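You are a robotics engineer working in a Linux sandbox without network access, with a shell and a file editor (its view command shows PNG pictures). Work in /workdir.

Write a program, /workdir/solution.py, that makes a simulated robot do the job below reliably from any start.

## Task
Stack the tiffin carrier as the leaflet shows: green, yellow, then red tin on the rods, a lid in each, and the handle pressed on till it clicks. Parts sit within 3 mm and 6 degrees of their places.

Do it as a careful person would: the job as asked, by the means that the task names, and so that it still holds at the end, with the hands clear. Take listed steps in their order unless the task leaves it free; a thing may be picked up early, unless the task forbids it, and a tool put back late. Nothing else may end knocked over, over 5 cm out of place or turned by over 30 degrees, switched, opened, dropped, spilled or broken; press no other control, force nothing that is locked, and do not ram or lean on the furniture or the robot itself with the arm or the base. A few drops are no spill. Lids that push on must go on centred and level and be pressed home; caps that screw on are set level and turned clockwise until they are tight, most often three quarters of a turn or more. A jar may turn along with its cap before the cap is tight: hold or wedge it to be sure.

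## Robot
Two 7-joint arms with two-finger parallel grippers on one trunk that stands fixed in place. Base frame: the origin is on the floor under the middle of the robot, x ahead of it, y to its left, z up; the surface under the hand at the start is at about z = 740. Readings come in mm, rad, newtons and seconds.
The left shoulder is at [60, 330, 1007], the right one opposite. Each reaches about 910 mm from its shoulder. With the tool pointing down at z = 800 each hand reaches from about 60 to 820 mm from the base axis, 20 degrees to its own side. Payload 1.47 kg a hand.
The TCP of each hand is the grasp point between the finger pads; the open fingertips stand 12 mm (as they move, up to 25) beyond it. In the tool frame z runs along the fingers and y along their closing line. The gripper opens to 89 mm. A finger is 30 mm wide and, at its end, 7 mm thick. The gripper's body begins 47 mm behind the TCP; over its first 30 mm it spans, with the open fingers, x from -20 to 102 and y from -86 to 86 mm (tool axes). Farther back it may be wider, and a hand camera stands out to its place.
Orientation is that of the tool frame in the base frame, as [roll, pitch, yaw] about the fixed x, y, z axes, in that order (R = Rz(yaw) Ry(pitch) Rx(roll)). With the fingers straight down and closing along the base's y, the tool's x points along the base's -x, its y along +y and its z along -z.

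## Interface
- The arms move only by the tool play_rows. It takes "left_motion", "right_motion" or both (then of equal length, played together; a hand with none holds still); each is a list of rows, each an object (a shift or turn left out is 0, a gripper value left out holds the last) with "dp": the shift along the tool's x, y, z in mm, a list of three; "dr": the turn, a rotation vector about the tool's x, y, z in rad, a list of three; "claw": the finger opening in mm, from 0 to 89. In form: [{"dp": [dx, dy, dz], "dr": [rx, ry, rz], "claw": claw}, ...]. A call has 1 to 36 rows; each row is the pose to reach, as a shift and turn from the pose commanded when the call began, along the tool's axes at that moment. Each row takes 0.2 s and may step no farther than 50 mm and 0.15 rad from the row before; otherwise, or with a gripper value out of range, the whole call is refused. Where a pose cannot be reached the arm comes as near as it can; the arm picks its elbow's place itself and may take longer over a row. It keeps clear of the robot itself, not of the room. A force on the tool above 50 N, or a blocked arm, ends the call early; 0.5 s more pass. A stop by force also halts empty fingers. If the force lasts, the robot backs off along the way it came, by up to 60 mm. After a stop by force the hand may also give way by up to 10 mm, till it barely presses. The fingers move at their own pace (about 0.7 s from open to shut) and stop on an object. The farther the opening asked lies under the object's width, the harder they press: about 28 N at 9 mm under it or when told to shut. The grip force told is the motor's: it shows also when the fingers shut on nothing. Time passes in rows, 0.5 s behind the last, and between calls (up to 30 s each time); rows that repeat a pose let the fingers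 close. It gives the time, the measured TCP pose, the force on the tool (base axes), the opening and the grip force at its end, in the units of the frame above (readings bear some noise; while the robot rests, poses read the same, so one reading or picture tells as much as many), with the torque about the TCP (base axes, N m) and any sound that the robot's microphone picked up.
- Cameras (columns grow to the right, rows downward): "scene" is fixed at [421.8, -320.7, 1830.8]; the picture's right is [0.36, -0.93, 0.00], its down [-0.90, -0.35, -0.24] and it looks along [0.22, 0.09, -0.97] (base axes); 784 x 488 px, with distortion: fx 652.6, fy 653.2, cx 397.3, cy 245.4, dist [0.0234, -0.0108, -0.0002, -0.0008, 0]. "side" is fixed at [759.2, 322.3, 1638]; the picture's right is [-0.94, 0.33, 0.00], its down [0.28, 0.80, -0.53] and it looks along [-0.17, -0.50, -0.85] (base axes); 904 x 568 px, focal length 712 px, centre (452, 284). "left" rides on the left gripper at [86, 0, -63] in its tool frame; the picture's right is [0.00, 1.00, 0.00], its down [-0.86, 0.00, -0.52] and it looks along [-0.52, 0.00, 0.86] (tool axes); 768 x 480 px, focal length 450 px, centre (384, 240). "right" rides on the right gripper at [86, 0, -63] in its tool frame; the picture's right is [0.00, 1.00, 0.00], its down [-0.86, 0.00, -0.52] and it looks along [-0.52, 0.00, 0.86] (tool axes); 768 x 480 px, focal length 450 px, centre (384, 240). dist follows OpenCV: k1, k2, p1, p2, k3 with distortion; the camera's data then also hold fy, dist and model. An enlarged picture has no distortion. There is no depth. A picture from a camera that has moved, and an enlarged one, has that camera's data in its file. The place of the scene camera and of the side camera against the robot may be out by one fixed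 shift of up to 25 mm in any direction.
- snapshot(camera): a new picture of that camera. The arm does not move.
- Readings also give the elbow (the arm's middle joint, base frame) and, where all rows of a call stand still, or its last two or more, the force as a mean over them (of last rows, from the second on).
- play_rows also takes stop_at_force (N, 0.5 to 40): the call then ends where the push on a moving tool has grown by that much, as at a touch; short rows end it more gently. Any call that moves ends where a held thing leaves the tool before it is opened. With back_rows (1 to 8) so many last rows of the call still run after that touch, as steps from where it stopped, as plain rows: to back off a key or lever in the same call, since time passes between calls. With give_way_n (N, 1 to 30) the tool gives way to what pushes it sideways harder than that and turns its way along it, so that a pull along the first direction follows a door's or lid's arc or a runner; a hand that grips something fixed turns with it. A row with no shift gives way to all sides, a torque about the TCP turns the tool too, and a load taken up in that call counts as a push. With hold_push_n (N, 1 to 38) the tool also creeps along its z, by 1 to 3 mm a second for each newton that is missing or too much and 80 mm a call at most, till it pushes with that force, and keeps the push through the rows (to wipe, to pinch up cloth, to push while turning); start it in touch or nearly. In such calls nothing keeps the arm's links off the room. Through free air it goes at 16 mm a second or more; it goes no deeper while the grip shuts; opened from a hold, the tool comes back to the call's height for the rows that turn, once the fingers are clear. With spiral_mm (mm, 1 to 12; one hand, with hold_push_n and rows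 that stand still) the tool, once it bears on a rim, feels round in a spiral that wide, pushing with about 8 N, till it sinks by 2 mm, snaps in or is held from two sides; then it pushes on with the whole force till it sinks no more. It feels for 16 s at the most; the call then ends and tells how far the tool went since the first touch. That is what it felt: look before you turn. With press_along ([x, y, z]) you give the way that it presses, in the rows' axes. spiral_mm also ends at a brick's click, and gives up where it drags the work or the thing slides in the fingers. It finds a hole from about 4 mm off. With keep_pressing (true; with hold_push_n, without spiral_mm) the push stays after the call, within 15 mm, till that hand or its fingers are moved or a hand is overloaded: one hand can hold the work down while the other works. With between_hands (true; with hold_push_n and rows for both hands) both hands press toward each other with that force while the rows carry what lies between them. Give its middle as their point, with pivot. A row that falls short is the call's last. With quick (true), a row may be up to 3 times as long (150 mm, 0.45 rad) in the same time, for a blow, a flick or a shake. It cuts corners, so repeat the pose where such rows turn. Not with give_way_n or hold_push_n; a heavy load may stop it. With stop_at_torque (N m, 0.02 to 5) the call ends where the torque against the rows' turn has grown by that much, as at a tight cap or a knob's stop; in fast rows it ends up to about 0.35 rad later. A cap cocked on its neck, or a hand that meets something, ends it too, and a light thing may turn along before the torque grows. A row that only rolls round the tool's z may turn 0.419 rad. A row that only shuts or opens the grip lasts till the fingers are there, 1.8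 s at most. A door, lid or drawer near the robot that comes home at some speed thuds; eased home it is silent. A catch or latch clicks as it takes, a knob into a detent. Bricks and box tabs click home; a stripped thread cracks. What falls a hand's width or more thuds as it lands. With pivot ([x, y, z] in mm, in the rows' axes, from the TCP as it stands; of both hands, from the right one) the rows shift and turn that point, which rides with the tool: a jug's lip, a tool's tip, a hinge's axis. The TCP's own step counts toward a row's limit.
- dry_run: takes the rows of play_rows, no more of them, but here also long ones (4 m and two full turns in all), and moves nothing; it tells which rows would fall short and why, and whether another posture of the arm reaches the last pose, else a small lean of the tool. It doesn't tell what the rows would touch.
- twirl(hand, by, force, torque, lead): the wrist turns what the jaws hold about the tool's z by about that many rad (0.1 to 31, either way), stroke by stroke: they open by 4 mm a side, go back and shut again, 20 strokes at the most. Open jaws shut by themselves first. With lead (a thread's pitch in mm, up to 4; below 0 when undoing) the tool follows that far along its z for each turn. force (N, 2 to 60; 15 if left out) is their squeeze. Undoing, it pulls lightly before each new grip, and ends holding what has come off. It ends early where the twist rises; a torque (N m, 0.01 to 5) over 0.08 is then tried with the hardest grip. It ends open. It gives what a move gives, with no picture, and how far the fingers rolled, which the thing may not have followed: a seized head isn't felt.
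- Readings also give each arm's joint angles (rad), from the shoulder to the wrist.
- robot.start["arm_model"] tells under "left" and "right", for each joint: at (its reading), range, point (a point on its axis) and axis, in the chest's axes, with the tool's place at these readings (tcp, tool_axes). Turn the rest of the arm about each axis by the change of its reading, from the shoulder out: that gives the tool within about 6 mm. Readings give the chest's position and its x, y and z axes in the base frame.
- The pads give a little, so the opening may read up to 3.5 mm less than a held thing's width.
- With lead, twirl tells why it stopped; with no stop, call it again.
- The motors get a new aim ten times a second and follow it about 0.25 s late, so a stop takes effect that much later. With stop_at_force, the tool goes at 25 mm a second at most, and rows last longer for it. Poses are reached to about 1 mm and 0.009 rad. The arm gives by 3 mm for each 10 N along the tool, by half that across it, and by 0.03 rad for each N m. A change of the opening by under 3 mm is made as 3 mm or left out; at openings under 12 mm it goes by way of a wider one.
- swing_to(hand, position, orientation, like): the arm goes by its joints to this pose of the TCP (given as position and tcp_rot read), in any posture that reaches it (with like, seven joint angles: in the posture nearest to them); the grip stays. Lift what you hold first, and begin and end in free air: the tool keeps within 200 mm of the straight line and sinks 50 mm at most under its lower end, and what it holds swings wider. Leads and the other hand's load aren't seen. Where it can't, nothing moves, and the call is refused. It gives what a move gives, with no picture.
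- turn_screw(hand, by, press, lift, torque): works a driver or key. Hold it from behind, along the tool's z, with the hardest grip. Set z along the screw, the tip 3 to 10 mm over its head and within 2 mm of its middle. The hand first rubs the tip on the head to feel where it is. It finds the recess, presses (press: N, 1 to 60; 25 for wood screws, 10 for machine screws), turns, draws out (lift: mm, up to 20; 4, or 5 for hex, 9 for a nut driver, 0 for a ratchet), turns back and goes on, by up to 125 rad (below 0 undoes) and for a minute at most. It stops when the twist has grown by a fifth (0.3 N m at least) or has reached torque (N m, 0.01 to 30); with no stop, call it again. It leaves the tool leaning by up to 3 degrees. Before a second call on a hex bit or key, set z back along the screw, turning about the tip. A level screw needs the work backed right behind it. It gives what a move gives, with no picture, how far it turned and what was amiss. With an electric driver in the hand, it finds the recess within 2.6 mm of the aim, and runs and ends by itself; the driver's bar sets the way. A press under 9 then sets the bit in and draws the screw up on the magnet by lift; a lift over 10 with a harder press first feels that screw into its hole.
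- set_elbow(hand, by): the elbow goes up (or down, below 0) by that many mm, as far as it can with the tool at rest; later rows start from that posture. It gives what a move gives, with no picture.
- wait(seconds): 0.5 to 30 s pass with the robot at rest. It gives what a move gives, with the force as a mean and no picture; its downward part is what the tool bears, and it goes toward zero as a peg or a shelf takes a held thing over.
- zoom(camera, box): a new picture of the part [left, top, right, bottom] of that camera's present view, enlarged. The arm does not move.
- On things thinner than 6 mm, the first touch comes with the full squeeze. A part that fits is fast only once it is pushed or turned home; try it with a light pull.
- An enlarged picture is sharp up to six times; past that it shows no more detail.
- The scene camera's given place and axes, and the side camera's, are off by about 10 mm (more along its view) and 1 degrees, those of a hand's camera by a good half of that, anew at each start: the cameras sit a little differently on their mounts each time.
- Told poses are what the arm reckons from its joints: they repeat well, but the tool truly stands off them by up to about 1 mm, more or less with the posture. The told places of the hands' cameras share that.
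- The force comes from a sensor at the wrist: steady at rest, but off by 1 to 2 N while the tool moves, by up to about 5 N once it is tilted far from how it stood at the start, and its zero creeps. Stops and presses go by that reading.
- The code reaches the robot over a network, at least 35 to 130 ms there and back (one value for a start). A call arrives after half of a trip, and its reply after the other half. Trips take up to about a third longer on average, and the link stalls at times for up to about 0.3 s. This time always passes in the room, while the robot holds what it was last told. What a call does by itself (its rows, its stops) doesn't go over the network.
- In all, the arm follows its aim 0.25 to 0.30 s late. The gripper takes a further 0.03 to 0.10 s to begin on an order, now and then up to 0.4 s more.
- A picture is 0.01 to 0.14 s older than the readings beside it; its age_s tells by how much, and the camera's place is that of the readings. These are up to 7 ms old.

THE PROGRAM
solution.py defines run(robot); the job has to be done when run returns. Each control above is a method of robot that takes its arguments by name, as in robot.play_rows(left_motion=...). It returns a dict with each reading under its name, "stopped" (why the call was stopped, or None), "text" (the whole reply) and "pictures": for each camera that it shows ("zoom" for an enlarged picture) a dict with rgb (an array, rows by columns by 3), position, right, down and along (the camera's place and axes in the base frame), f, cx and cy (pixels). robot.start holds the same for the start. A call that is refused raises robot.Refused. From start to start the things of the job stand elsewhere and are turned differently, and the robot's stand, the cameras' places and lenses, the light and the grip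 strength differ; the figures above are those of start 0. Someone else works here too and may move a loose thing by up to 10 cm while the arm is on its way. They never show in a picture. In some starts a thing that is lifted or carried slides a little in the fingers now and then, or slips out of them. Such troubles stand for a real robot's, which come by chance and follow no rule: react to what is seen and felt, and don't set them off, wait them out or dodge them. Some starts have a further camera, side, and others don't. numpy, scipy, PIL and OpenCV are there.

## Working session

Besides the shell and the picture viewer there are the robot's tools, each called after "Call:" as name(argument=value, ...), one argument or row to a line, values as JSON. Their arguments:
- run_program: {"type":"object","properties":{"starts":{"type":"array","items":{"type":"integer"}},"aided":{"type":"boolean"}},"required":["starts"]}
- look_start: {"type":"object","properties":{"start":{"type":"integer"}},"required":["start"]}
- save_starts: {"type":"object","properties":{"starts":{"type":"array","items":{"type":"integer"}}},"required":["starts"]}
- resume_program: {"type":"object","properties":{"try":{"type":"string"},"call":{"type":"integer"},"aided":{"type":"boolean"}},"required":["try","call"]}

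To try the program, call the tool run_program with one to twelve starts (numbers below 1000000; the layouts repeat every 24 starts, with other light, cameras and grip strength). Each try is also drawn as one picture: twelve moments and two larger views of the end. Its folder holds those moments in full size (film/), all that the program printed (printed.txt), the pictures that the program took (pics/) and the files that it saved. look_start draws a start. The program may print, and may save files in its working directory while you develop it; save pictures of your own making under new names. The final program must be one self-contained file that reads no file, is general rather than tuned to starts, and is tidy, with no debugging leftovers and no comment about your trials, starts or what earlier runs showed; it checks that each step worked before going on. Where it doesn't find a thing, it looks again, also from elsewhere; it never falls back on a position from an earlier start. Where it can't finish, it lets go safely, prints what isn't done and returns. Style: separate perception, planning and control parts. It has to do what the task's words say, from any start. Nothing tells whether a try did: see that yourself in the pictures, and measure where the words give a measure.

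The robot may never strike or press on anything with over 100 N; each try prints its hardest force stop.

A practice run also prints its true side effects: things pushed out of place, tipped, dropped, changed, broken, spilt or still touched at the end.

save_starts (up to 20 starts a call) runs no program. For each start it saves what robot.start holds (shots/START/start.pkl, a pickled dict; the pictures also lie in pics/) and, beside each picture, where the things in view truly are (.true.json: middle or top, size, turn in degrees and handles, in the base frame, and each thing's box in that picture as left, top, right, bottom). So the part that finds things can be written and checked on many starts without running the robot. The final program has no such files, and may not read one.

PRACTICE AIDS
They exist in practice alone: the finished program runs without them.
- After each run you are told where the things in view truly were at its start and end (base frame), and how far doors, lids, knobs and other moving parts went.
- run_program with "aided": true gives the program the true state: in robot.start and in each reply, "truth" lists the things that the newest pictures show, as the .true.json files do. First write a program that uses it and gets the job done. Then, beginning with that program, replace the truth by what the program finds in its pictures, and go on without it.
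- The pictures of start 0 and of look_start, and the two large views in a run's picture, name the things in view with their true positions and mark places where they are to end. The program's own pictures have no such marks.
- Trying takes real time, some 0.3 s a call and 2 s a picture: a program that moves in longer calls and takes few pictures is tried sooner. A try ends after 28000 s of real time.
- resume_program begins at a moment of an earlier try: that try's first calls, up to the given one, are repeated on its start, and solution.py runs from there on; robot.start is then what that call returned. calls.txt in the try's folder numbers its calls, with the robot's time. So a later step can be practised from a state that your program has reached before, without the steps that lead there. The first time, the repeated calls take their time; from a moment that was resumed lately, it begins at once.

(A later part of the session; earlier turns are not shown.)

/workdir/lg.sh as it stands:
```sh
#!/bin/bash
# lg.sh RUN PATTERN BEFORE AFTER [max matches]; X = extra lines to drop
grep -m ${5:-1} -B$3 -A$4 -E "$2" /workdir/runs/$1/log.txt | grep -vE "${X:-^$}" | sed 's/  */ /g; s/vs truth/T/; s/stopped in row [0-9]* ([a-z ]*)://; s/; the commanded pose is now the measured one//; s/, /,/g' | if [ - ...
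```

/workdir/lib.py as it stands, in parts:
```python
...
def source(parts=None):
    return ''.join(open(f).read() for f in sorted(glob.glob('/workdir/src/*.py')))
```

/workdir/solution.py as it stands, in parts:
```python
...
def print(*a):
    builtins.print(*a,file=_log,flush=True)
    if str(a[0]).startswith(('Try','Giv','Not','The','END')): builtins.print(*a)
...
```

```bash
cd /workdir && cat src/4_control.py src/5_job.py; cat dev_solution.py harness.py inject.py exp2.py lib.py
```

```text
# ========================================================================================== control

ROW_SECONDS, MOST_ROWS, TURN_SPEED = 0.2, 36, 0.45


def eased(rows):
    """The shares of a way that so many rows reach, if it begins and ends slowly."""
    time = np.linspace(0, 1, rows + 1)[1:]
    return time * time * (3 - 2 * time)


class Hand:
    """One arm with its gripper and camera."""

    READING_NOISE = np.diag([0.5 ** 2] * 3 + [0.003 ** 2] * 3)
    ELBOW_UP = [0.0, 0.05, 0.0, 1.9, 0.0, 1.2, 0.0]

    def __init__(self, robot, side):
        self.robot, self.side, self.arm = robot, side, Arm(side)
        self.reading, self.mount, self.clicked = robot.start, None, False
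        self.aim, self.doubt = self.pose, self.READING_NOISE

    def read(self, name):
        return self.reading[f"{self.side}_{name}"]

    @property
    def pose(self):
        return make_pose(self.read("position"),
                         Rotation.from_euler("xyz", self.read("tcp_rot")).as_matrix())

    @property
    def gap(self):
        return self.read("finger_gap")

    @property
    def holding(self):
        return self.gap > 1.5 and self.read("grip_force") > 8

    def look(self):
        """A view of this hand's camera. The first that shows the fingers well sets the mount."""
        picture = self.robot.snapshot(camera=self.side)["pictures"][self.side]
        if self.mount is None:
            self.mount = measure_mount(View(picture, np.eye(4), self.pose, self.gap), self.pose, self.gap)
        return View(picture, np.eye(4) if self.mount is None else self.mount, self.pose, self.gap)

    def play(self, poses, gap=None, **options):
        """Plays one row for each pose. Tells whether a touch ended them.

        Rows count from the pose last commanded, which the robot doesn't tell, so that pose is
        tracked as the aim, and is corrected by each reading.
        """
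        steps = [inverse(self.aim) @ pose for pose in poses]
        rows = [{"dp": step[:3, 3].tolist(), "dr": turn_vector(step).tolist()} for step in steps]
        if gap is not None:
            rows[0]["claw"] = float(gap)
        was_holding = self.holding and gap is None
        self.reading = self.robot.play_rows(**{f"{self.side}_motion": rows}, **options)
        heard = [line for line in self.reading["text"].splitlines() if line.startswith("heard")]
        self.clicked |= any(sound in line for line in heard for sound in ("snap", "click"))
        stopped, miss = self.reading["stopped"] or "", difference(self.pose, poses[-1])
        if stopped or length(miss[:3]) > 3 or "hold_push_n" in options:
            self.aim, self.doubt = self.pose, self.READING_NOISE
        else:
            lever = np.eye(6)
            lever[:3, 3:] = np.cross(np.eye(3), poses[-1][:3, 3] - self.aim[:3, 3]).T
            spread = lever @ self.doubt @ lever.T + 0.01 * self.READING_NOISE
            gain = spread @ np.linalg.inv(spread + self.READING_NOISE)
            self.aim, self.doubt = nudged(poses[-1], gain @ miss), spread - gain @ spread
        if was_holding and not self.holding:
            raise Trouble("the part left the fingers")
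        if not options and (stopped or length(miss[:3]) > 12):
            raise Trouble(f"the {self.side} hand didn't arrive: {stopped or 'out of reach'}")
        return bool(stopped)

    def move(self, goal, gap=None, speed=150.0):
        """Goes straight to the goal, easing in and out; the wrist turns the way that unwinds it."""
        start = self.arm.state(self.aim, self.arm.sign * self.read("joint angles")[6])
        end = self.arm.state(goal)
        way = end - start
        seconds = max(length(way[:3]) / speed, (abs(way[3]) + length(way[4:])) / TURN_SPEED)
        rows = int(seconds / ROW_SECONDS) + 3
        calls = rows // (MOST_ROWS + 1) + 1
        for call in range(calls):
            self.play(between(start, end, (call + eased(rows // calls)) / calls), gap)

    def rise(self):
        """Goes up till the fingers are above everything on the table."""
        if self.aim[2, 3] < TRAVEL_HEIGHT - 50 and not self.arm.reaches(at_height(self.aim, TRAVEL_HEIGHT)):
            self.move(self.arm.within_reach(shifted(self.aim, Z * 45)))
        if self.aim[2, 3] < TRAVEL_HEIGHT - 5:
            self.move(self.arm.within_reach(at_height(self.aim, TRAVEL_HEIGHT)))

    def travel(self, goal, gap=None):
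        """Takes the empty hand over everything to the goal, and keeps the elbow up."""
        self.rise()
        if abs(self.read("joint angles")[2]) > 1.7:
            self.untwist()
        self.move(goal, gap)
        if self.arm.elbow_swing(self.aim, self.read("elbow")) > 60:
            with suppress(self.robot.Refused):
                self.reading = self.robot.set_elbow(hand=self.side, by=200)

    def untwist(self):
        """Brings an arm whose shoulder has turned over back to the posture that plans count on."""
        ready = self.arm.ready
        self.move(ready)
        with suppress(self.robot.Refused):
            self.reading = self.robot.swing_to(
                hand=self.side, position=ready[:3, 3].tolist(), like=self.ELBOW_UP,
                orientation=Rotation.from_matrix(ready[:3, :3]).as_euler("xyz").tolist())
            self.aim, self.doubt = self.pose, self.READING_NOISE

    def park(self):
        if length(difference(self.aim, self.arm.park)) > 10:
            self.travel(self.arm.park)

    def feel(self, shift, force):
        """Goes slowly by the shift, but only as far as to a touch. Tells whether it touched."""
        shares = eased(min(int(length(shift) / 1.6) + 1, MOST_ROWS))
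        return self.play([shifted(self.aim, shift * share) for share in shares], stop_at_force=force)

    def grip(self, gap):
        self.play([self.aim], gap)

    def release(self, gap):
        """Opens the fingers, wider if they lie flat, and takes them off the part."""
        self.grip(gap + 6 * lies_flat(self.aim))
        self.move(self.arm.within_reach(backed_off(self.aim, APPROACH)), speed=60)
        self.rise()

    def press(self, force, **options):
        """Presses straight down with this force."""
        down = self.aim[:3, :3].T @ -Z
        self.play([self.aim] * 8, hold_push_n=force, press_along=down.tolist(), **options)


# ============================================================================================== job

MOST_TRIES = 9
LOOKOUTS = [(540, 150), (770, 150), (770, -330), (540, -330), (650, -60), (430, -100), (650, -560),
            (430, -520), (850, -120), (650, 380), (430, 330)]


class Job:
    """Does the leaflet's steps. The hand nearer to the frame stacks; the other passes it parts."""

    def __init__(self, robot):
        self.troubles = (Trouble, robot.Refused)
        self.main, self.helper = self.hands = Hand(robot, "right"), Hand(robot, "left")
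        self.scene, self.load, self.lost_at = Scene(), None, None

    def use(self, hand):
        """Gets the other hand out of this hand's way."""
        (self.helper if hand is self.main else self.main).park()
        return hand

    def look_at(self, target, height, **how):
        hand = self.use(self.main if self.main.arm.sign * target[1] > -110 else self.helper)
        hand.travel(hand.arm.viewpoint(target, height, **how), gap=60)
        return hand.look()

    def survey(self, enough, near=None):
        """Looks over the table, from one place after the other, till enough has been found."""
        lookouts = LOOKOUTS if near is None else sorted(
            [near[:2], *LOOKOUTS], key=lambda spot: length(near[:2] - spot))
        for spot in lookouts:
            if enough():
                return
            self.scene.note_parts(self.look_at(np.r_[spot, TABLE], 1070, lean=35 * DEGREE, slant=0.52))

    def find_frame(self):
        self.survey(self.scene.complete)
        if not self.scene.stack:
            raise Trouble("the frame isn't to be found")
        self.main, self.helper = sorted(
            self.hands, key=lambda hand: length(hand.arm.shoulder - self.scene.stack.middle))

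    def check_stack(self):
        """Measures the stack; the scene counts a step once a picture shows its part in place."""
        if not self.scene.stack:
            self.find_frame()
        for twist, height in ((0, 1060), (0.9, 1060), (-0.9, 1120)):
            view = self.look_at(apply(self.scene.stack.pose, Z * 130), height, twist=twist, slant=0.33)
            if self.scene.note_stack(view):
                return
        raise Trouble("the frame isn't to be seen")

    def locate(self, name):
        """A loose part of this name, as a look from close by shows it now."""
        near = self.lost_at
        for _ in range(5):
            self.survey(lambda: not self.scene.lacks(name), near)
            if not self.scene.named(name):
                break
            part = min(self.scene.named(name), key=lambda part: (
                apart(part.pose, self.scene.stack.pose) > 2 * RADIUS,
                length(part.middle - self.main.arm.shoulder)))
            self.scene.forget(part)
            near = part.middle
            for seen in self.scene.note_parts(self.look_at(near, max(TRAVEL_HEIGHT, near[2] + 150))):
                if seen.name == name and length(seen.middle - near) < 45:
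                    return seen
        raise Trouble(f"no {name} is to be found")

    def pick(self, hand, part, grasp):
        """Grips the part, and gives it as it was last seen."""
        hold, tool = HOLDS[part.kind], part.pose @ grasp.pose
        near = backed_off(tool, APPROACH)
        above = at_height(near, max(near[2, 3], TRAVEL_HEIGHT))
        self.use(hand).travel(hand.arm.within_reach(above), hold.opening)
        hand.move(near)
        seen = fit(hand.look(), part, doubt(3, 2, 0.8, 0.1 if part.kind == "lid" else 1), [self.scene.stack])
        if seen.match < GOOD_MATCH:
            raise Trouble(f"the {part.name} has moved")
        tool = seen.pose @ grasp.pose
        hand.move(backed_off(tool, APPROACH - 8))
        hand.feel(backed_off(tool, -7 * grasp.grounded)[:3, 3] - hand.aim[:3, 3], 4)
        if hand.pose[2, 3] > tool[2, 3] + 7:
            raise Trouble(f"the fingers met something above the {part.name}")
        hand.grip(0)
        if not hand.holding or abs(hand.gap - hold.width) > 2.5:
            hand.release(hold.opening)
            raise Trouble(f"the fingers missed the {part.name}")
        self.scene.forget(part)
        self.load = seen, grasp
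        return seen

    def carry(self, hand, turned, ends):
        part, grasp = self.load
        held = part.at(hand.aim @ inverse(grasp.pose))
        for tool in plan_route(hand.arm, held, grasp, turned, ends, self.scene.others()):
            if length(difference(tool, hand.aim) / MM_AND_DEGREES) > 4:
                hand.move(tool)

    def set_down(self, hand, goal):
        """Puts the held part on the table."""
        part, grasp = self.load
        tool = goal @ grasp.pose
        turned = tool_pose(tool[:3, 3], yaw_and_lean(tool)[0]) if lies_flat(tool) else tool
        self.carry(hand, turned, [(goal[:3, 3], 0)])
        hand.move(shifted(tool, Z * APPROACH))
        hand.feel(-Z * (APPROACH + 10), 4)
        self.scene.loose.append(part.at(goal))
        self.load = None
        hand.release(HOLDS[part.kind].opening)

    def line_up(self, hand, place, level):
        """Brings the held part over its place on the frame, by one picture that shows both.

        Gives the part's pose in the tool's frame.
        """
        (part, grasp), view, tool = self.load, hand.look(), hand.pose
        hold, held = HOLDS[part.kind], part.at(tool @ inverse(grasp.pose))
        pivot = make_pose(apply(held.pose, Z * hold.height), tool[:3, :3])
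        held = fit(view, held, hold.leeway, [self.scene.stack], pivot)
        if held.match < SURE_MATCH:
            raise Trouble(f"the {part.name} sits askew in the fingers")
        stack = fit(view, self.scene.stack, doubt(2, 1, 0.2, 0.2), [held])
        if 0 < stack.match < 0.45:
            raise Trouble("the frame has moved")
        in_tool = inverse(tool) @ held.pose
        hand.move(stack.pose @ at_height(place, level) @ inverse(in_tool))
        return in_tool

    def put_on(self, hand, goal):
        """Takes the held part over the rods and lets it down to its seat."""
        (part, grasp), step = self.load, STEPS[self.scene.steps]
        place = inverse(self.scene.stack.pose) @ goal
        over = at_height(goal, TABLE + PASS_LEVEL) @ grasp.pose
        if apart(part.pose, goal) > 2 * RADIUS:
            self.carry(hand, over, staging_points(hand.arm, self.scene.stack))
            hand.move(hand.arm.within_reach(at_height(hand.aim, over[2, 3])))
        elif hand.feel(Z * (over[2, 3] - hand.aim[2, 3]), 12):
            raise Trouble(f"the {part.name} is caught on the frame")
        hand.move(over)
        hover = step.entry + 7
        self.line_up(hand, place, PASS_LEVEL)
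        if hand.feel(Z * (hover - PASS_LEVEL), 6):
            raise Trouble(f"the {part.name} met something above its place")
        for _ in range(3):
            self.line_up(hand, place, hover)
            above = hand.aim
            hand.feel(Z * (step.seat - 3 - hover), 12)
            seated = above[2, 3] + step.seat + 5 - hover
            if hand.pose[2, 3] > seated:
                hand.press(8, spiral_mm=4)
                hand.feel(Z * (seated - 8 - hand.pose[2, 3]), 12)
            if hand.pose[2, 3] < seated:
                self.load = None
                hand.release(HOLDS[part.kind].opening)
                return
            hand.move(shifted(above, Z * 3), speed=50)
        raise Trouble(f"the {part.name} doesn't go on")

    def advance(self):
        """Moves the next part: onto the stack if it can, else to where it is easier to take."""
        part = self.locate(STEPS[self.scene.steps].name)
        plan = plan_transfer(self.main.arm, self.helper.arm, part, self.scene)
        hand = self.main if plan.arm is self.main.arm else self.helper
        self.pick(hand, part, plan.grasp)
        (self.put_on if plan.stacks else self.set_down)(hand, plan.goal)

    def empty_hands(self):
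        """Sets down what a hand still holds: on a free spot or, failing that, right below."""
        if self.load:
            self.lost_at = max(self.hands, key=lambda hand: apart(hand.aim, hand.arm.park)).aim[:3, 3]
        for hand in self.hands:
            if hand.holding and self.load:
                with suppress(*self.troubles):
                    part, grasp = self.load
                    held = part.at(hand.aim @ inverse(grasp.pose))
                    plan = plan_setting_down(hand.arm, hand.arm, held, [(0, grasp)], self.scene)
                    if plan:
                        self.set_down(hand, plan.goal)
            if hand.holding:
                hand.feel(Z * (TABLE - hand.aim[2, 3]), 4)
                hand.release(hand.gap + 14)
        self.load = None

    def press_handle(self):
        """Presses on the handle's grip with shut fingers till it clicks."""
        hand, top = self.main, apply(self.scene.stack.pose, Z * (STEPS[-1].seat + GRIP_HEIGHT + GRIP_RADIUS))
        across = bearing(self.scene.stack.pose[:3, 1])
        tool = min((tool_pose(top + Z * 45, across + flip) for flip in HALF_TURNS),
                   key=lambda tool: abs(hand.arm.twist(tool)))
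        tool = make_pose(top, hand.arm.within_reach(tool)[:3, :3]) @ make_pose(-Z * fingertip_depth(0))
        self.use(hand).travel(shifted(tool, Z * 20), gap=0)
        if not hand.feel(-Z * 30, 4):
            raise Trouble("the fingers missed the handle")
        for force in (22, 30, 38):
            if not hand.clicked:
                hand.press(force)
        hand.feel(Z * 35, 40)

    def done(self):
        return self.scene.steps == len(STEPS) and self.main.clicked

    def work(self):
        tries = [0] * (len(STEPS) + 1)
        while tries[self.scene.steps] < MOST_TRIES:
            tries[self.scene.steps] += 1
            try:
                self.empty_hands()
                self.check_stack()
                if self.done():
                    return
                if self.scene.steps < len(STEPS):
                    self.main.clicked = False
                    self.advance()
                else:
                    self.press_handle()
            except self.troubles as trouble:
                print(f"Trying again, since {trouble}.")

    def finish(self):
        """Lets go, takes the hands away, and says what isn't done."""
        for action in (self.empty_hands, *(hand.park for hand in self.hands)):
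            with suppress(*self.troubles):
                action()
        left = [f"put on the {step.name}" for step in STEPS[self.scene.steps:]]
        print("The carrier is stacked and its handle has clicked." if self.done()
              else "Not done: " + ", ".join([*left, "press the handle till it clicks."]))


def run(robot):
    job = Job(robot)
    job.work()
    job.finish()
import sys; sys.path.insert(0,'/workdir')
import lib, builtins
_log=open('log.txt','w')
def print(*a):
    builtins.print(*a,file=_log,flush=True)
    if str(a[0]).startswith(('Try','Giv','Not','The','END')): builtins.print(*a)
exec(lib.source()); exec(open('/workdir/harness.py').read())
# executed after the source, in its namespace: logs and keeps pictures
import pickle, time as _time, traceback
np.set_printoptions(precision=2,suppress=True,linewidth=200)
_S=dict(n=0,clock=0)
_KIND={'tin lid':'lid','tiffin frame':'frame','tiffin handle':'handle'}; _MID={'tin':24,'lid':8.3,'frame':87,'handle':24}
def _vs_truth(p):
    T=[t for t in _S.get('truth') or [] if _KIND.get(t['name'],'tin')==p.kind]
    if not T: return ''
    c=apply(p.pose,[0,0,_MID[p.kind]]); t=min(T,key=lambda t:length(c-t['centre']))
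    return f"vs truth {(c-t['centre']).round(1)} yaw {0 if p.kind=='lid' else (bearing(p.pose[:3,0])/DEGREE-t['yaw']+90)%180-90:.1f} tilt {np.arccos(min(1,p.pose[2,2]))/DEGREE:.1f}/{t['tilt']}"
class _Robot:
    def __init__(s,r): s.r=r; s.start=r.start; s.Refused=r.Refused
    def __getattr__(s,k):
        def f(**a):
            try: q=getattr(s.r,k)(**a)
            except s.Refused as e: print('   REFUSED',k,e); raise
            if k=='snapshot': _S['pic']=q['pictures'][a['camera']]; _S['truth']=q.get('truth'); return q
            side=a.get('hand') or ('left' if 'left_motion' in a else 'right'); g=lambda n:q[side+'_'+n]; _S['clock']=q['clock']
            extra=[l[:170] for l in q['text'].split('\n') if not l.startswith(('left_','right_','chest','clock','stopped in','truth')) and 'joints allow' not in l]
            names=[f.name for f in traceback.extract_stack()[:-1] if f.name not in('play','run','work','advance','w','<module>','_run','_p','_run_code','_run_module_as_main','_play','_put','_e')][-3:]
            print(f"  {q['clock']:6.1f} {side[0]} {'.'.join(names):28s}",g('position'),'F',g('ft_force'),'gap',g('finger_gap'),'q',str(np.round(g('joint angles'),1).tolist()).replace(' ',''),(q['stopped'] or '').replace('the force on the tool changed by as much as was asked; the commanded pose now lies on the row\'s line, as far along as the tool got','TOUCH')[:150],extra or '')
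            return q
        return f
_look=Hand.look
def _l(self):
    v=_look(self); _S['n']+=1; tag=[f.name for f in traceback.extract_stack()[:-1] if f.name!='look_at'][-1]
    _S['file']=f"{_S['n']:03d}_{tag}"; _S['rec']=dict(pic=_S['pic'],tool=self.pose,gap=self.gap,side=self.side,truth=_S['truth'],mount=np.eye(4) if self.mount is None else self.mount,steps=_S['job'].scene.steps,stacked=[(p.name,p.pose) for p in _S['job'].scene.stacked],loose=[(p.name,p.pose) for p in _S['job'].scene.loose],stack=_S['job'].scene.stack and _S['job'].scene.stack.pose)
    pickle.dump(_S['rec'],open(_S['file']+'.pkl','wb')); _S['fits']=[]; print('LOOK',_S['file'],'' if self.mount is not None else 'NO MOUNT'); return v
Hand.look=_l
def _keep(p,prior=None):
    _S['fits'].append((p.name,p.pose,p.match,len(p.shape.edges),prior)); pickle.dump(_S['fits'],open(_S['file']+'.fit','wb'))
_fit=fit
def fit(view,part,*a,**k):
    p=_fit(view,part,*a,**k); who=[f.name for f in traceback.extract_stack()[:-1]]
    if 'find_parts' not in who and part.kind!='fingers' and 'find_fallen' not in who:
        print(f"   FIT {who[-1]} {p.name} {p.match:.2f} moved",(difference(p.pose,part.pose)/MM_AND_DEGREES).round(1),_vs_truth(p)); _keep(p,part.pose)
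    return p
_fp=find_parts
def find_parts(*a,**k):
    P=_fp(*a,**k)
    for p in P: print(f"   SEEN {p.name} {p.match:.2f}",p.pose[:3,3].round(),_vs_truth(p)); _keep(p)
    return P
_ji=Job.__init__
def _i(self,r): _S['job']=self; _ji(self,r)
Job.__init__=_i
_pk=Job.pick
def _p(self,hand,part,grasp): print(f'PICK step {self.scene.steps}',hand.side,part.name,part.pose[:3,3].round(),f'cost {grasp.cost:.1f}'); return _pk(self,hand,part,grasp)
_p.__name__='w'; Job.pick=_p
_run=run
def run(robot):
    t=_time.process_time(); _run(_Robot(robot)); print('END clock',_S['clock'],'looks',_S['n'],'cpu',round(_time.process_time()-t))
# dev only: opens the fingers on the way over the stack, to see how parts land
import os,re
_rng=np.random.default_rng(int(_time.time()*1000)%2**31)
_po=Job.put_on; _pl=Hand.play
def _put(self,hand,goal):
    _S['inject']=_rng.random()<_S.get('rate',{}).get(self.load[0].kind,.5) and _S.get('drops',0)<_S.get('most',99); _S['goal']=goal@self.load[1].pose
    try: return _po(self,hand,goal)
    finally: _S['inject']=False
_put.__name__='w'; Job.put_on=_put
def _play(self,poses,gap=None,**o):
    if _S.get('inject') and apart(poses[-1],_S['goal'])<3 and apart(poses[0],_S['goal'])>60:
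        _S['inject']=False; _S['drops']=_S.get('drops',0)+1
        d=_rng.choice([_rng.uniform(0,25),_rng.uniform(10,110)]); w=unit((poses[0][:3,3]-poses[-1][:3,3])*(X+Y)); at=shifted(poses[-1],w*d)
        self.move(at); print(f'INJECT {_S["job"].load[0].name} step {_S["job"].scene.steps} at {d:.0f}')
        _pl(self,[self.aim],self.gap+8); _pl(self,[self.aim]*3,0)
        if not self.holding: raise Trouble('it was let fall')
        poses=[p for p in poses if apart(p,poses[-1])<=d]
    return _pl(self,poses,gap,**o)
_play.__name__='w'; Hand.play=_play
# after a drop: say where the part lies
_eh=Job.empty_hands
def _e(self):
    r=_eh(self)
    if _S.get('drops',0)>_S.get('seen',0):
        _S['seen']=_S['drops']; name=STEPS[self.scene.steps].name; c=self.scene.stack.pose
        def dropped(tw,h): self.look_at(apply(c,Z*50),h,twist=tw,slant=.52)
        dropped(0,1100); T={(t['name'],*t['centre']):t for t in _S['truth']}
        print('The drop:',name,self.scene.steps,[(np.round(apply(inverse(c),t['centre'])).astype(int).tolist(),round(t['yaw']-bearing(c[:3,0])/DEGREE),t['tilt']) for t in T.values() if name in t['name'] and all(length(p.middle-t['centre'])>25 for p in self.scene.loose+[s.at(c@s.pose) for s in self.scene.stacked] if p.name==name)])
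    return r
_e.__name__='w'; Job.empty_hands=_e
_S['rate']={'tin':.35,'lid':.4,'handle':.6}
import glob
def source(parts=None):
    return ''.join(open(f).read() for f in sorted(glob.glob('/workdir/src/*.py')))
```

```bash
cd /workdir && python -c "import lib;open('solution.py','w').write(lib.source())" && python -c "import solution; print('ok')" && W=170 ./lg.sh 020_start9 "missed the lid" 12 2 1; W=170 ./lg.sh 020_start23 "has moved" 8 1 2
```

```text
ok
 SEEN handle 0.84 [ 603. -383. 751.] T [-0.8 -0.2 -1.2] yaw -0.1 tilt 96.1/96
PICK step 1 right lid [ 717. -266. 741.] cost 0.0
 105.3 r pick.travel.move [717.4,-266.2,964.4] F [-0.1,0.1,0.2] gap 31.9 
 107.5 r pick.move [717.1,-266.6,803.7] F [-0.7,-0.1,0.2] gap 31.9 
LOOK 012_pick 
 FIT pick lid 0.93 moved [ 1.7 -1. 0.1 -0.1 0. 0. ] T [-5. 1.7 -0. ] yaw 0.0 tilt 0.1/0
 108.9 r pick.move [719.6,-268.2,796.3] F [0.0,0.1,0.0] gap 31.9 
 113.9 r pick.feel [719.2,-267.4,764.8] F [-0.3,-0.3,0.8] gap 31.9  TOUCH 
 114.9 r pick.grip [719.1,-267.3,764.6] F [-0.1,-0.5,0.2] gap 0.0 
 115.9 r pick.release.grip [719.2,-267.4,764.8] F [-0.2,-0.2,0.6] gap 31.9 
 117.5 r pick.release.move [719.0,-267.2,799.2] F [0.1,-0.1,0.0] gap 31.9 
 119.7 r release.rise.move [719.0,-267.6,963.2] F [-0.3,-0.4,0.1] gap 31.9 
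Trying again,since the fingers missed the lid.
 122.1 r look_at.travel.move [628.7,-104.8,1060.3] F [-0.2,-0.1,0.1] gap 60.0 
LOOK 013_check_stack 
LOOK 015_locate 
 SEEN lid 0.64 [ 632. -131. 758.] T [ -6.2 -2.2 -29.6] yaw 0.0 tilt 2.4/25
 SEEN yellow tin 0.62 [522. 61. 740.] T [0.7 0.4 0.4] yaw -72.0 tilt 0.4/0
PICK step 1 right lid [ 632. -131. 758.] cost 0.5
 142.3 r pick.travel.move [632.1,-133.9,963.6] F [-0.3,0.1,0.3] gap 31.9 
 144.3 r pick.move [632.0,-134.5,822.7] F [0.1,0.0,0.1] gap 31.9 
LOOK 016_pick 
 FIT pick lid 0.41 moved [ 7.6 1. 0.1 -0.3 -0.8 -0. ] T [ -1.7 -3.2 -28.6] yaw 0.0 tilt 2.0/15
Trying again,since the lid has moved.
 146.5 r travel.rise.move [631.4,-133.9,964.3] F [0.0,-0.1,-0.1] gap 31.9 
--
 151.8 r look_at.travel.move [604.1,-141.1,964.0] F [-0.1,0.1,-0.1] gap 60.0 
LOOK 018_locate 
 SEEN lid 0.69 [ 635. -128. 757.] T [ -5.5 -2.2 -29.5] yaw 0.0 tilt 2.4/15
PICK step 1 right lid [ 635. -128. 757.] cost 0.0
 156.1 r pick.travel.move [637.1,-128.7,964.4] F [0.2,0.0,-0.1] gap 31.9 
 158.1 r pick.move [637.4,-129.0,820.5] F [-0.1,0.0,0.1] gap 31.9 
LOOK 019_pick 
 FIT pick lid 0.41 moved [ 4.6 -1.4 4.6 1.5 -0.8 -0. ] T [ -1.1 -3.8 -24.8] yaw 0.0 tilt 1.7/14
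Trying again,since the lid has moved.
 160.3 r travel.rise.move [636.8,-128.5,964.0] F [0.0,0.1,-0.1] gap 31.9 
```

Call:
run_program(
  starts=[24,25,26,27,28,29,30,31,32,33,34,35],
)

```text
start 24: the program ran to its end; ended at 427 s after 198 calls; force stops 1, the hardest at 78 N; side effects: none; picture: runs/021_start24/film.png
truly, at the start (base frame, mm): tiffin frame middle [567.0, -147.0, 827.0], turned 6.0 degrees; green tin middle [442.0, -379.0, 764.0], turned 65.0 degrees; tin lid middle [669.0, 89.0, 748.0], turned -75.0 degrees; yellow tin middle [529.0, 29.0, 764.0], turned 85.0 degrees; tin lid middle [701.0, -405.0, 748.0], turned -1.0 degrees; red tin middle [830.0, -571.0, 764.0], turned 104.0 degrees; tin lid middle [747.0, -100.0, 748.0], turned -110.0 degrees; tiffin handle middle [739.0, -223.0, 750.0], turned -169.0 degrees
truly, at the end (base frame, mm): tiffin frame middle [572.0, -145.0, 827.0], turned 7.0 degrees; green tin middle [572.0, -145.0, 769.0], turned 7.0 degrees; tin lid middle [573.0, -144.0, 886.0], turned -83.0 degrees; yellow tin middle [572.0, -144.0, 819.0], turned 7.0 degrees; tin lid middle [573.0, -146.0, 786.0], turned 34.0 degrees; red tin middle [572.0, -144.0, 869.0], turned -173.0 degrees; tin lid middle [572.0, -144.0, 836.0], turned -119.0 degrees; tiffin handle middle [572.0, -145.0, 920.0], turned -173.0 degrees
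Trying again, since the right hand didn't arrive: stopped in row 1 (right hand): the force on the tool passed its limit at 78 N (the readings are from after the stop); the commanded pose is now the measured one.
The carrier is stacked and its handle has clicked.

start 25: the program ran to its end; ended at 532 s after 243 calls; force stops 0; side effects: none; picture: runs/021_start25/film.png
truly, at the start (base frame, mm): tiffin frame middle [553.0, -191.0, 827.0], turned 108.0 degrees; green tin middle [570.0, -377.0, 764.0], turned -85.0 degrees; tin lid middle [719.0, 150.0, 748.0], turned 81.0 degrees; yellow tin middle [490.0, 113.0, 764.0], turned 156.0 degrees; tin lid middle [734.0, -354.0, 748.0], turned 148.0 degrees; red tin middle [484.0, -568.0, 764.0], turned -152.0 degrees; tin lid middle [663.0, 6.0, 748.0], turned -75.0 degrees; tiffin handle middle [770.0, -153.0, 764.0], turned -113.0 degrees
truly, at the end (base frame, mm): tiffin frame middle [554.0, -190.0, 827.0], turned 108.0 degrees; green tin middle [555.0, -190.0, 769.0], turned -72.0 degrees; tin lid middle [555.0, -192.0, 886.0], turned 65.0 degrees; yellow tin middle [554.0, -190.0, 819.0], turned 107.0 degrees; tin lid middle [555.0, -190.0, 786.0], turned -124.0 degrees; red tin middle [555.0, -191.0, 869.0], turned 108.0 degrees; tin lid middle [555.0, -189.0, 836.0], turned -43.0 degrees; tiffin handle middle [554.0, -190.0, 920.0], turned 108.0 degrees
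Trying again, since the part left the fingers.
The carrier is stacked and its handle has clicked.

start 26: the program ran to its end; ended at 492 s after 227 calls; force stops 0; side effects: none; picture: runs/021_start26/film.png
truly, at the start (base frame, mm): tiffin frame middle [538.0, -191.0, 827.0], turned 112.0 degrees; green tin middle [547.0, -411.0, 764.0], turned -16.0 degrees; tin lid middle [487.0, 225.0, 748.0], turned 113.0 degrees; yellow tin middle [581.0, 29.0, 764.0], turned 3.0 degrees; tin lid middle [700.0, -244.0, 748.0], turned -90.0 degrees; red tin middle [730.0, -420.0, 764.0], turned -117.0 degrees; tin lid middle [740.0, 109.0, 748.0], turned -70.0 degrees; tiffin handle middle [747.0, -77.0, 750.0], turned -76.0 degrees
truly, at the end (base frame, mm): tiffin frame middle [538.0, -192.0, 827.0], turned 111.0 degrees; green tin middle [538.0, -193.0, 769.0], turned -69.0 degrees; tin lid middle [538.0, -192.0, 836.0], turned -12.0 degrees; yellow tin middle [538.0, -193.0, 819.0], turned -69.0 degrees; tin lid middle [539.0, -192.0, 786.0], turned -115.0 degrees; red tin middle [539.0, -192.0, 869.0], turned 111.0 degrees; tin lid middle [539.0, -192.0, 886.0], turned -80.0 degrees; tiffin handle middle [538.0, -192.0, 920.0], turned -69.0 degrees
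The carrier is stacked and its handle has clicked.

start 27: the program ran to its end; ended at 562 s after 247 calls; force stops 1, the hardest at 50 N; side effects: none; picture: runs/021_start27/film.png
truly, at the start (base frame, mm): tiffin frame middle [711.0, -39.0, 827.0], turned -99.0 degrees; green tin middle [499.0, -120.0, 764.0], turned -35.0 degrees; tin lid middle [682.0, 325.0, 748.0], turned 40.0 degrees; yellow tin middle [521.0, 49.0, 764.0], turned 3.0 degrees; tin lid middle [767.0, -235.0, 748.0], turned 134.0 degrees; red tin middle [650.0, -391.0, 764.0], turned -14.0 degrees; tin lid middle [709.0, 131.0, 748.0], turned 27.0 degrees; tiffin handle middle [834.0, 10.0, 764.0], turned -111.0 degrees
truly, at the end (base frame, mm): tiffin frame middle [714.0, -39.0, 827.0], turned -98.0 degrees; green tin middle [713.0, -39.0, 769.0], turned 82.0 degrees; tin lid middle [715.0, -40.0, 886.0], turned -43.0 degrees; yellow tin middle [713.0, -40.0, 819.0], turned 83.0 degrees; tin lid middle [712.0, -39.0, 786.0], turned -169.0 degrees; red tin middle [714.0, -40.0, 869.0], turned 83.0 degrees; tin lid middle [714.0, -41.0, 836.0], turned -11.0 degrees; tiffin handle middle [714.0, -39.0, 920.0], turned -98.0 degrees
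Trying again, since the right hand didn't arrive: stopped in row 1 (right hand): the force on the tool passed its limit at 50 N (the readings are from after the stop); the commanded pose is now the measured one.
The carrier is stacked and its handle has clicked.

start 28: the program ran to its end; ended at 478 s after 223 calls; force stops 0; side effects: none; picture: runs/021_start28/film.png
truly, at the start (base frame, mm): tiffin frame middle [661.0, -184.0, 827.0], turned 8.0 degrees; green tin middle [530.0, -364.0, 764.0], turned -86.0 degrees; tin lid middle [599.0, 184.0, 748.0], turned -88.0 degrees; yellow tin middle [421.0, 34.0, 764.0], turned -115.0 degrees; tin lid middle [465.0, -162.0, 748.0], turned 74.0 degrees; red tin middle [540.0, -559.0, 764.0], turned -1.0 degrees; tin lid middle [697.0, 17.0, 748.0], turned 13.0 degrees; tiffin handle middle [788.0, -153.0, 764.0], turned -99.0 degrees
truly, at the end (base frame, mm): tiffin frame middle [661.0, -184.0, 827.0], turned 9.0 degrees; green tin middle [662.0, -185.0, 769.0], turned 8.0 degrees; tin lid middle [662.0, -184.0, 886.0], turned -116.0 degrees; yellow tin middle [662.0, -185.0, 819.0], turned -171.0 degrees; tin lid middle [662.0, -185.0, 786.0], turned 82.0 degrees; red tin middle [662.0, -185.0, 869.0], turned 8.0 degrees; tin lid middle [662.0, -186.0, 836.0], turned 0.0 degrees; tiffin handle middle [661.0, -184.0, 920.0], turned 9.0 degrees
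The carrier is stacked and its handle has clicked.

start 29: the program ran to its end; ended at 453 s after 214 calls; force stops 0; side effects: none; picture: runs/021_start29/film.png
truly, at the start (base frame, mm): tiffin frame middle [609.0, -75.0, 827.0], turned -171.0 degrees; green tin middle [538.0, -253.0, 764.0], turned -16.0 degrees; tin lid middle [737.0, 300.0, 748.0], turned 2.0 degrees; yellow tin middle [460.0, 164.0, 764.0], turned -158.0 degrees; tin lid middle [803.0, -394.0, 748.0], turned 176.0 degrees; red tin middle [638.0, -534.0, 764.0], turned -144.0 degrees; tin lid middle [731.0, 78.0, 748.0], turned 168.0 degrees; tiffin handle middle [744.0, -110.0, 764.0], turned -105.0 degrees
truly, at the end (base frame, mm): tiffin frame middle [610.0, -75.0, 827.0], turned -171.0 degrees; green tin middle [610.0, -75.0, 769.0], turned 8.0 degrees; tin lid middle [610.0, -75.0, 886.0], turned -31.0 degrees; yellow tin middle [609.0, -74.0, 819.0], turned -171.0 degrees; tin lid middle [611.0, -74.0, 786.0], turned -112.0 degrees; red tin middle [610.0, -74.0, 869.0], turned -171.0 degrees; tin lid middle [609.0, -73.0, 836.0], turned 162.0 degrees; tiffin handle middle [610.0, -75.0, 920.0], turned -171.0 degrees
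Trying again, since the lid has moved.
The carrier is stacked and its handle has clicked.

start 30: the program ran to its end; ended at 502 s after 233 calls; force stops 0; side effects: none; picture: runs/021_start30/film.png
truly, at the start (base frame, mm): tiffin frame middle [679.0, -81.0, 827.0], turned -150.0 degrees; green tin middle [549.0, -287.0, 764.0], turned -63.0 degrees; tin lid middle [723.0, 291.0, 748.0], turned -7.0 degrees; yellow tin middle [531.0, 95.0, 764.0], turned -4.0 degrees; tin lid middle [753.0, -283.0, 748.0], turned 0.0 degrees; red tin middle [721.0, -503.0, 764.0], turned -12.0 degrees; tin lid middle [681.0, 76.0, 748.0], turned -93.0 degrees; tiffin handle middle [422.0, -90.0, 750.0], turned -55.0 degrees
truly, at the end (base frame, mm): tiffin frame middle [679.0, -80.0, 827.0], turned -150.0 degrees; green tin middle [680.0, -80.0, 769.0], turned 29.0 degrees; tin lid middle [679.0, -80.0, 886.0], turned -95.0 degrees; yellow tin middle [680.0, -81.0, 819.0], turned 30.0 degrees; tin lid middle [680.0, -81.0, 786.0], turned -30.0 degrees; red tin middle [679.0, -80.0, 869.0], turned 31.0 degrees; tin lid middle [680.0, -82.0, 836.0], turned -108.0 degrees; tiffin handle middle [679.0, -80.0, 920.0], turned 30.0 degrees
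Trying again, since the part left the fingers.
The carrier is stacked and its handle has clicked.

start 31: the program ran to its end; ended at 588 s after 261 calls; force stops 0; side effects: none; picture: runs/021_start31/film.png
truly, at the start (base frame, mm): tiffin frame middle [614.0, -113.0, 827.0], turned -89.0 degrees; green tin middle [421.0, -201.0, 764.0], turned -61.0 degrees; tin lid middle [844.0, 270.0, 748.0], turned -20.0 degrees; yellow tin middle [557.0, 69.0, 764.0], turned -78.0 degrees; tin lid middle [717.0, -331.0, 748.0], turned -114.0 degrees; red tin middle [687.0, -546.0, 764.0], turned -72.0 degrees; tin lid middle [732.0, 126.0, 748.0], turned -89.0 degrees; tiffin handle middle [728.0, -83.0, 750.0], turned -100.0 degrees
truly, at the end (base frame, mm): tiffin frame middle [614.0, -112.0, 827.0], turned -88.0 degrees; green tin middle [614.0, -112.0, 769.0], turned 92.0 degrees; tin lid middle [615.0, -110.0, 886.0], turned -119.0 degrees; yellow tin middle [615.0, -112.0, 819.0], turned -88.0 degrees; tin lid middle [615.0, -112.0, 786.0], turned -68.0 degrees; red tin middle [615.0, -112.0, 869.0], turned 92.0 degrees; tin lid middle [616.0, -112.0, 836.0], turned -84.0 degrees; tiffin handle middle [614.0, -112.0, 920.0], turned -88.0 degrees
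Trying again, since the part left the fingers.
The carrier is stacked and its handle has clicked.

start 32: the program ran to its end; ended at 681 s after 304 calls; force stops 0; side effects: none; picture: runs/021_start32/film.png
truly, at the start (base frame, mm): tiffin frame middle [623.0, -68.0, 827.0], turned -173.0 degrees; green tin middle [447.0, -150.0, 764.0], turned -61.0 degrees; tin lid middle [682.0, 382.0, 748.0], turned -46.0 degrees; yellow tin middle [480.0, 155.0, 764.0], turned 114.0 degrees; tin lid middle [660.0, -445.0, 748.0], turned 33.0 degrees; red tin middle [467.0, -460.0, 764.0], turned 95.0 degrees; tin lid middle [707.0, 111.0, 748.0], turned -168.0 degrees; tiffin handle middle [765.0, -71.0, 750.0], turned 77.0 degrees
truly, at the end (base frame, mm): tiffin frame middle [623.0, -67.0, 827.0], turned -173.0 degrees; green tin middle [624.0, -68.0, 769.0], turned 7.0 degrees; tin lid middle [624.0, -68.0, 886.0], turned -126.0 degrees; yellow tin middle [623.0, -66.0, 819.0], turned 7.0 degrees; tin lid middle [624.0, -68.0, 786.0], turned 69.0 degrees; red tin middle [624.0, -67.0, 869.0], turned -173.0 degrees; tin lid middle [623.0, -65.0, 836.0], turned -176.0 degrees; tiffin handle middle [623.0, -67.0, 920.0], turned 6.0 degrees
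Trying again, since the yellow tin has moved.
Trying again, since the part left the fingers.
Trying again, since the part left the fingers.
The carrier is stacked and its handle has clicked.

start 33: the program ran to its end; ended at 553 s after 244 calls; force stops 0; side effects: none; picture: runs/021_start33/film.png
truly, at the start (base frame, mm): tiffin frame middle [631.0, -105.0, 827.0], turned -89.0 degrees; green tin middle [432.0, -213.0, 764.0], turned -66.0 degrees; tin lid middle [630.0, 272.0, 748.0], turned -129.0 degrees; yellow tin middle [431.0, -34.0, 764.0], turned -177.0 degrees; tin lid middle [717.0, -267.0, 748.0], turned -62.0 degrees; red tin middle [758.0, -529.0, 764.0], turned 9.0 degrees; tin lid middle [718.0, 63.0, 748.0], turned 144.0 degrees; tiffin handle middle [611.0, -406.0, 750.0], turned 17.0 degrees
truly, at the end (base frame, mm): tiffin frame middle [632.0, -104.0, 827.0], turned -89.0 degrees; green tin middle [632.0, -104.0, 769.0], turned 91.0 degrees; tin lid middle [631.0, -103.0, 886.0], turned 131.0 degrees; yellow tin middle [632.0, -104.0, 819.0], turned -89.0 degrees; tin lid middle [633.0, -103.0, 786.0], turned -16.0 degrees; red tin middle [632.0, -103.0, 869.0], turned 91.0 degrees; tin lid middle [633.0, -104.0, 836.0], turned -170.0 degrees; tiffin handle middle [632.0, -104.0, 920.0], turned 91.0 degrees
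The carrier is stacked and its handle has clicked.

start 34: the program ran to its end; ended at 558 s after 256 calls; force stops 0; side effects: none; picture: runs/021_start34/film.png
truly, at the start (base frame, mm): tiffin frame middle [563.0, -34.0, 827.0], turned 8.0 degrees; green tin middle [482.0, -240.0, 764.0], turned -9.0 degrees; tin lid middle [688.0, 342.0, 748.0], turned 73.0 degrees; yellow tin middle [482.0, 167.0, 764.0], turned 10.0 degrees; tin lid middle [764.0, -256.0, 748.0], turned -160.0 degrees; red tin middle [756.0, -478.0, 764.0], turned 22.0 degrees; tin lid middle [713.0, 162.0, 748.0], turned -70.0 degrees; tiffin handle middle [731.0, -77.0, 750.0], turned 37.0 degrees
truly, at the end (base frame, mm): tiffin frame middle [564.0, -34.0, 827.0], turned 7.0 degrees; green tin middle [564.0, -34.0, 769.0], turned 7.0 degrees; tin lid middle [564.0, -33.0, 886.0], turned 9.0 degrees; yellow tin middle [564.0, -35.0, 819.0], turned 7.0 degrees; tin lid middle [565.0, -33.0, 786.0], turned -154.0 degrees; red tin middle [564.0, -34.0, 869.0], turned 7.0 degrees; tin lid middle [564.0, -34.0, 836.0], turned -130.0 degrees; tiffin handle middle [564.0, -34.0, 920.0], turned 7.0 degrees
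Trying again, since the yellow tin has moved.
The carrier is stacked and its handle has clicked.

start 35: the program ran to its end; ended at 504 s after 232 calls; force stops 0; side effects: none; picture: runs/021_start35/film.png
truly, at the start (base frame, mm): tiffin frame middle [526.0, -178.0, 827.0], turned -4.0 degrees; green tin middle [515.0, -401.0, 764.0], turned -96.0 degrees; tin lid middle [748.0, 159.0, 748.0], turned -7.0 degrees; yellow tin middle [576.0, 29.0, 764.0], turned 58.0 degrees; tin lid middle [689.0, -412.0, 748.0], turned 175.0 degrees; red tin middle [729.0, -577.0, 764.0], turned 179.0 degrees; tin lid middle [742.0, -13.0, 748.0], turned -105.0 degrees; tiffin handle middle [727.0, -173.0, 750.0], turned 82.0 degrees
truly, at the end (base frame, mm): tiffin frame middle [526.0, -178.0, 827.0], turned -5.0 degrees; green tin middle [527.0, -177.0, 769.0], turned -5.0 degrees; tin lid middle [527.0, -177.0, 886.0], turned 31.0 degrees; yellow tin middle [527.0, -178.0, 819.0], turned -5.0 degrees; tin lid middle [527.0, -177.0, 786.0], turned -162.0 degrees; red tin middle [527.0, -177.0, 869.0], turned 175.0 degrees; tin lid middle [527.0, -177.0, 836.0], turned -109.0 degrees; tiffin handle middle [526.0, -178.0, 920.0], turned 175.0 degrees
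Trying again, since the red tin has moved.
The carrier is stacked and its handle has clicked.
```

```bash
cd /workdir && cp solution.py good_021.py && ls runs/021_start24 && for s in 24 27; do grep -n -i "limit\|stopped" runs/021_start$s/calls.txt | grep -i "limit" | cut -c1-300; done; head -5 runs/021_start24/calls.txt | cut -c1-300
```

```text
calls.txt
film
film.png
pics
printed.txt
solution.py
1 4.2 s play_rows
2 8.4 s play_rows
3 9.5 s set_elbow
4 14.1 s play_rows
5 18.7 s play_rows
```

```bash
cd /workdir && cat runs/021_start24/calls.txt | awk '{printf "%s ", $0; if (NR%6==0) print ""}' | cut -c1-220; ls runs/021_start24/pics runs/021_start24/film | head -70; cat runs/021_start24/printed.txt
```

```text
1 4.2 s play_rows 2 8.4 s play_rows 3 9.5 s set_elbow 4 14.1 s play_rows 5 18.7 s play_rows 6 18.8 s snapshot 
7 23.2 s play_rows 8 23.3 s snapshot 9 28.6 s play_rows 10 32.2 s play_rows 11 32.3 s snapshot 12 36.8 s play_rows 
13 36.9 s snapshot 14 41.4 s play_rows 15 41.5 s snapshot 16 44.7 s play_rows 17 44.8 s snapshot 18 50.4 s play_rows 
19 52.4 s play_rows 20 52.5 s snapshot 21 53.9 s play_rows 22 57.9 s play_rows 23 58.9 s play_rows 24 60.6 s play_rows 
25 64.0 s play_rows 26 66.0 s play_rows 27 68.4 s play_rows 28 68.5 s snapshot 29 70.2 s play_rows 30 76.0 s play_rows 
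31 76.1 s snapshot 32 77.5 s play_rows 33 85.9 s play_rows 34 87.3 s play_rows 35 89.0 s play_rows 36 91.0 s play_rows 
37 92.8 s play_rows 38 92.9 s snapshot 39 96.1 s play_rows 40 96.2 s snapshot 41 99.2 s play_rows 42 101.5 s play_rows 
43 101.6 s snapshot 44 102.9 s play_rows 45 107.5 s play_rows 46 108.7 s play_rows 47 110.4 s play_rows 48 113.0 s play_rows 
49 115.0 s play_rows 50 117.2 s play_rows 51 117.3 s snapshot 52 118.8 s play_rows 53 126.8 s play_rows 54 126.9 s snapshot 
55 128.5 s play_rows 56 132.3 s play_rows 57 133.8 s play_rows 58 136.0 s play_rows 59 137.8 s play_rows 60 137.9 s snapshot 
61 140.6 s play_rows 62 140.7 s snapshot 63 145.5 s play_rows 64 147.5 s play_rows 65 147.7 s snapshot 66 149.0 s play_rows 
67 153.0 s play_rows 68 154.2 s play_rows 69 155.9 s play_rows 70 160.1 s play_rows 71 162.3 s play_rows 72 164.5 s play_rows 
73 164.6 s snapshot 74 166.1 s play_rows 75 171.9 s play_rows 76 172.0 s snapshot 77 173.5 s play_rows 78 181.3 s play_rows 
79 182.7 s play_rows 80 184.4 s play_rows 81 186.0 s play_rows 82 187.8 s play_rows 83 187.9 s snapshot 84 190.7 s play_rows 
85 190.8 s snapshot 86 194.1 s play_rows 87 196.5 s play_rows 88 196.6 s snapshot 89 197.9 s play_rows 90 202.5 s play_rows 
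91 203.7 s play_rows 92 205.6 s play_rows 93 208.2 s play_rows 94 210.2 s play_rows 95 212.4 s play_rows 96 212.5 s snapshot 
97 214.0 s play_rows 98 221.8 s play_rows 99 221.9 s snapshot 100 223.3 s play_rows 101 227.2 s play_rows 102 228.6 s play_rows 
103 230.2 s play_rows 104 231.8 s play_rows 105 233.7 s play_rows 106 233.8 s snapshot 107 238.3 s play_rows 108 238.4 s snapshot 
109 242.8 s play_rows 110 244.9 s play_rows 111 245.0 s snapshot 112 246.3 s play_rows 113 250.4 s play_rows 114 251.4 s play_rows 
115 252.9 s play_rows 116 258.3 s play_rows 117 260.3 s play_rows 118 262.5 s play_rows 119 262.6 s snapshot 120 264.1 s play_rows 
121 270.0 s play_rows 122 270.1 s snapshot 123 271.6 s play_rows 124 278.4 s play_rows 125 280.3 s play_rows 126 281.9 s play_rows 
127 283.1 s play_rows 128 285.1 s play_rows 129 285.2 s snapshot 130 288.1 s play_rows 131 288.2 s snapshot 132 291.2 s play_rows 
133 293.4 s play_rows 134 293.5 s snapshot 135 294.9 s play_rows 136 299.5 s play_rows 137 300.5 s play_rows 138 302.2 s play_rows 
139 304.0 s play_rows 140 306.0 s play_rows 141 308.2 s play_rows 142 308.3 s snapshot 143 309.9 s play_rows 144 314.5 s play_rows 
145 314.6 s snapshot 146 316.0 s play_rows 147 319.8 s play_rows 148 321.3 s play_rows 149 322.9 s play_rows 150 324.1 s play_rows 
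151 325.9 s play_rows 152 326.0 s snapshot 153 328.8 s play_rows 154 328.9 s snapshot 155 333.5 s play_rows 156 335.9 s play_rows 
157 336.0 s snapshot 158 337.3 s play_rows 159 341.7 s play_rows 160 342.7 s play_rows 161 344.4 s play_rows 162 346.6 s play_rows 
163 350.4 s play_rows 164 355.5 s play_rows 165 356.6 s play_rows 166 358.6 s play_rows 167 360.8 s play_rows 168 365.4 s play_rows 
169 365.5 s snapshot 170 368.9 s play_rows 171 369.0 s snapshot 172 372.8 s play_rows 173 374.8 s play_rows 174 374.9 s snapshot 
175 376.2 s play_rows 176 380.2 s play_rows 177 381.2 s play_rows 178 382.9 s play_rows 179 384.5 s play_rows 180 386.6 s play_rows 
181 388.8 s play_rows 182 388.9 s snapshot 183 390.4 s play_rows 184 392.4 s play_rows 185 392.5 s snapshot 186 394.1 s play_rows 
187 398.3 s play_rows 188 400.3 s play_rows 189 401.9 s play_rows 190 403.6 s play_rows 191 403.7 s snapshot 192 408.3 s play_rows 
193 411.8 s play_rows 194 414.0 s play_rows 195 419.0 s play_rows 196 423.2 s play_rows 197 423.3 s snapshot 198 427.2 s play_rows 
runs/021_start24/film:
00_0s.png
01_29s.png
02_50s.png
03_76s.png
04_96s.png
05_127s.png
06_154s.png
07_194s.png
08_234s.png
09_293s.png
10_347s.png
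11_427s.png

runs/021_start24/pics:
000_left.json
000_left.png
000_right.json
000_right.png
000_scene.json
000_scene.png
000_side.json
000_side.png
008_left.json
008_left.png
011_left.json
011_left.png
015_right.json
015_right.png
018_right.json
018_right.png
020_right.json
020_right.png
023_right.json
023_right.png
027_right.json
027_right.png
037_right.json
037_right.png
042_right.json
042_right.png
051_right.json
051_right.png
054_right.json
054_right.png
058_right.json
058_right.png
068_right.json
068_right.png
072_right.json
072_right.png
079_right.json
079_right.png
081_right.json
081_right.png
085_right.json
085_right.png
095_right.json
095_right.png
098_right.json
098_right.png
107_right.json
107_right.png
109_right.json
109_right.png
113_right.json
113_right.png
122_right.json
122_right.png
126_right.json
Trying again, since the right hand didn't arrive: stopped in row 1 (right hand): the force on the tool passed its limit at 78 N (the readings are from after the stop); the commanded pose is now the measured one.
The carrier is stacked and its handle has clicked.
```

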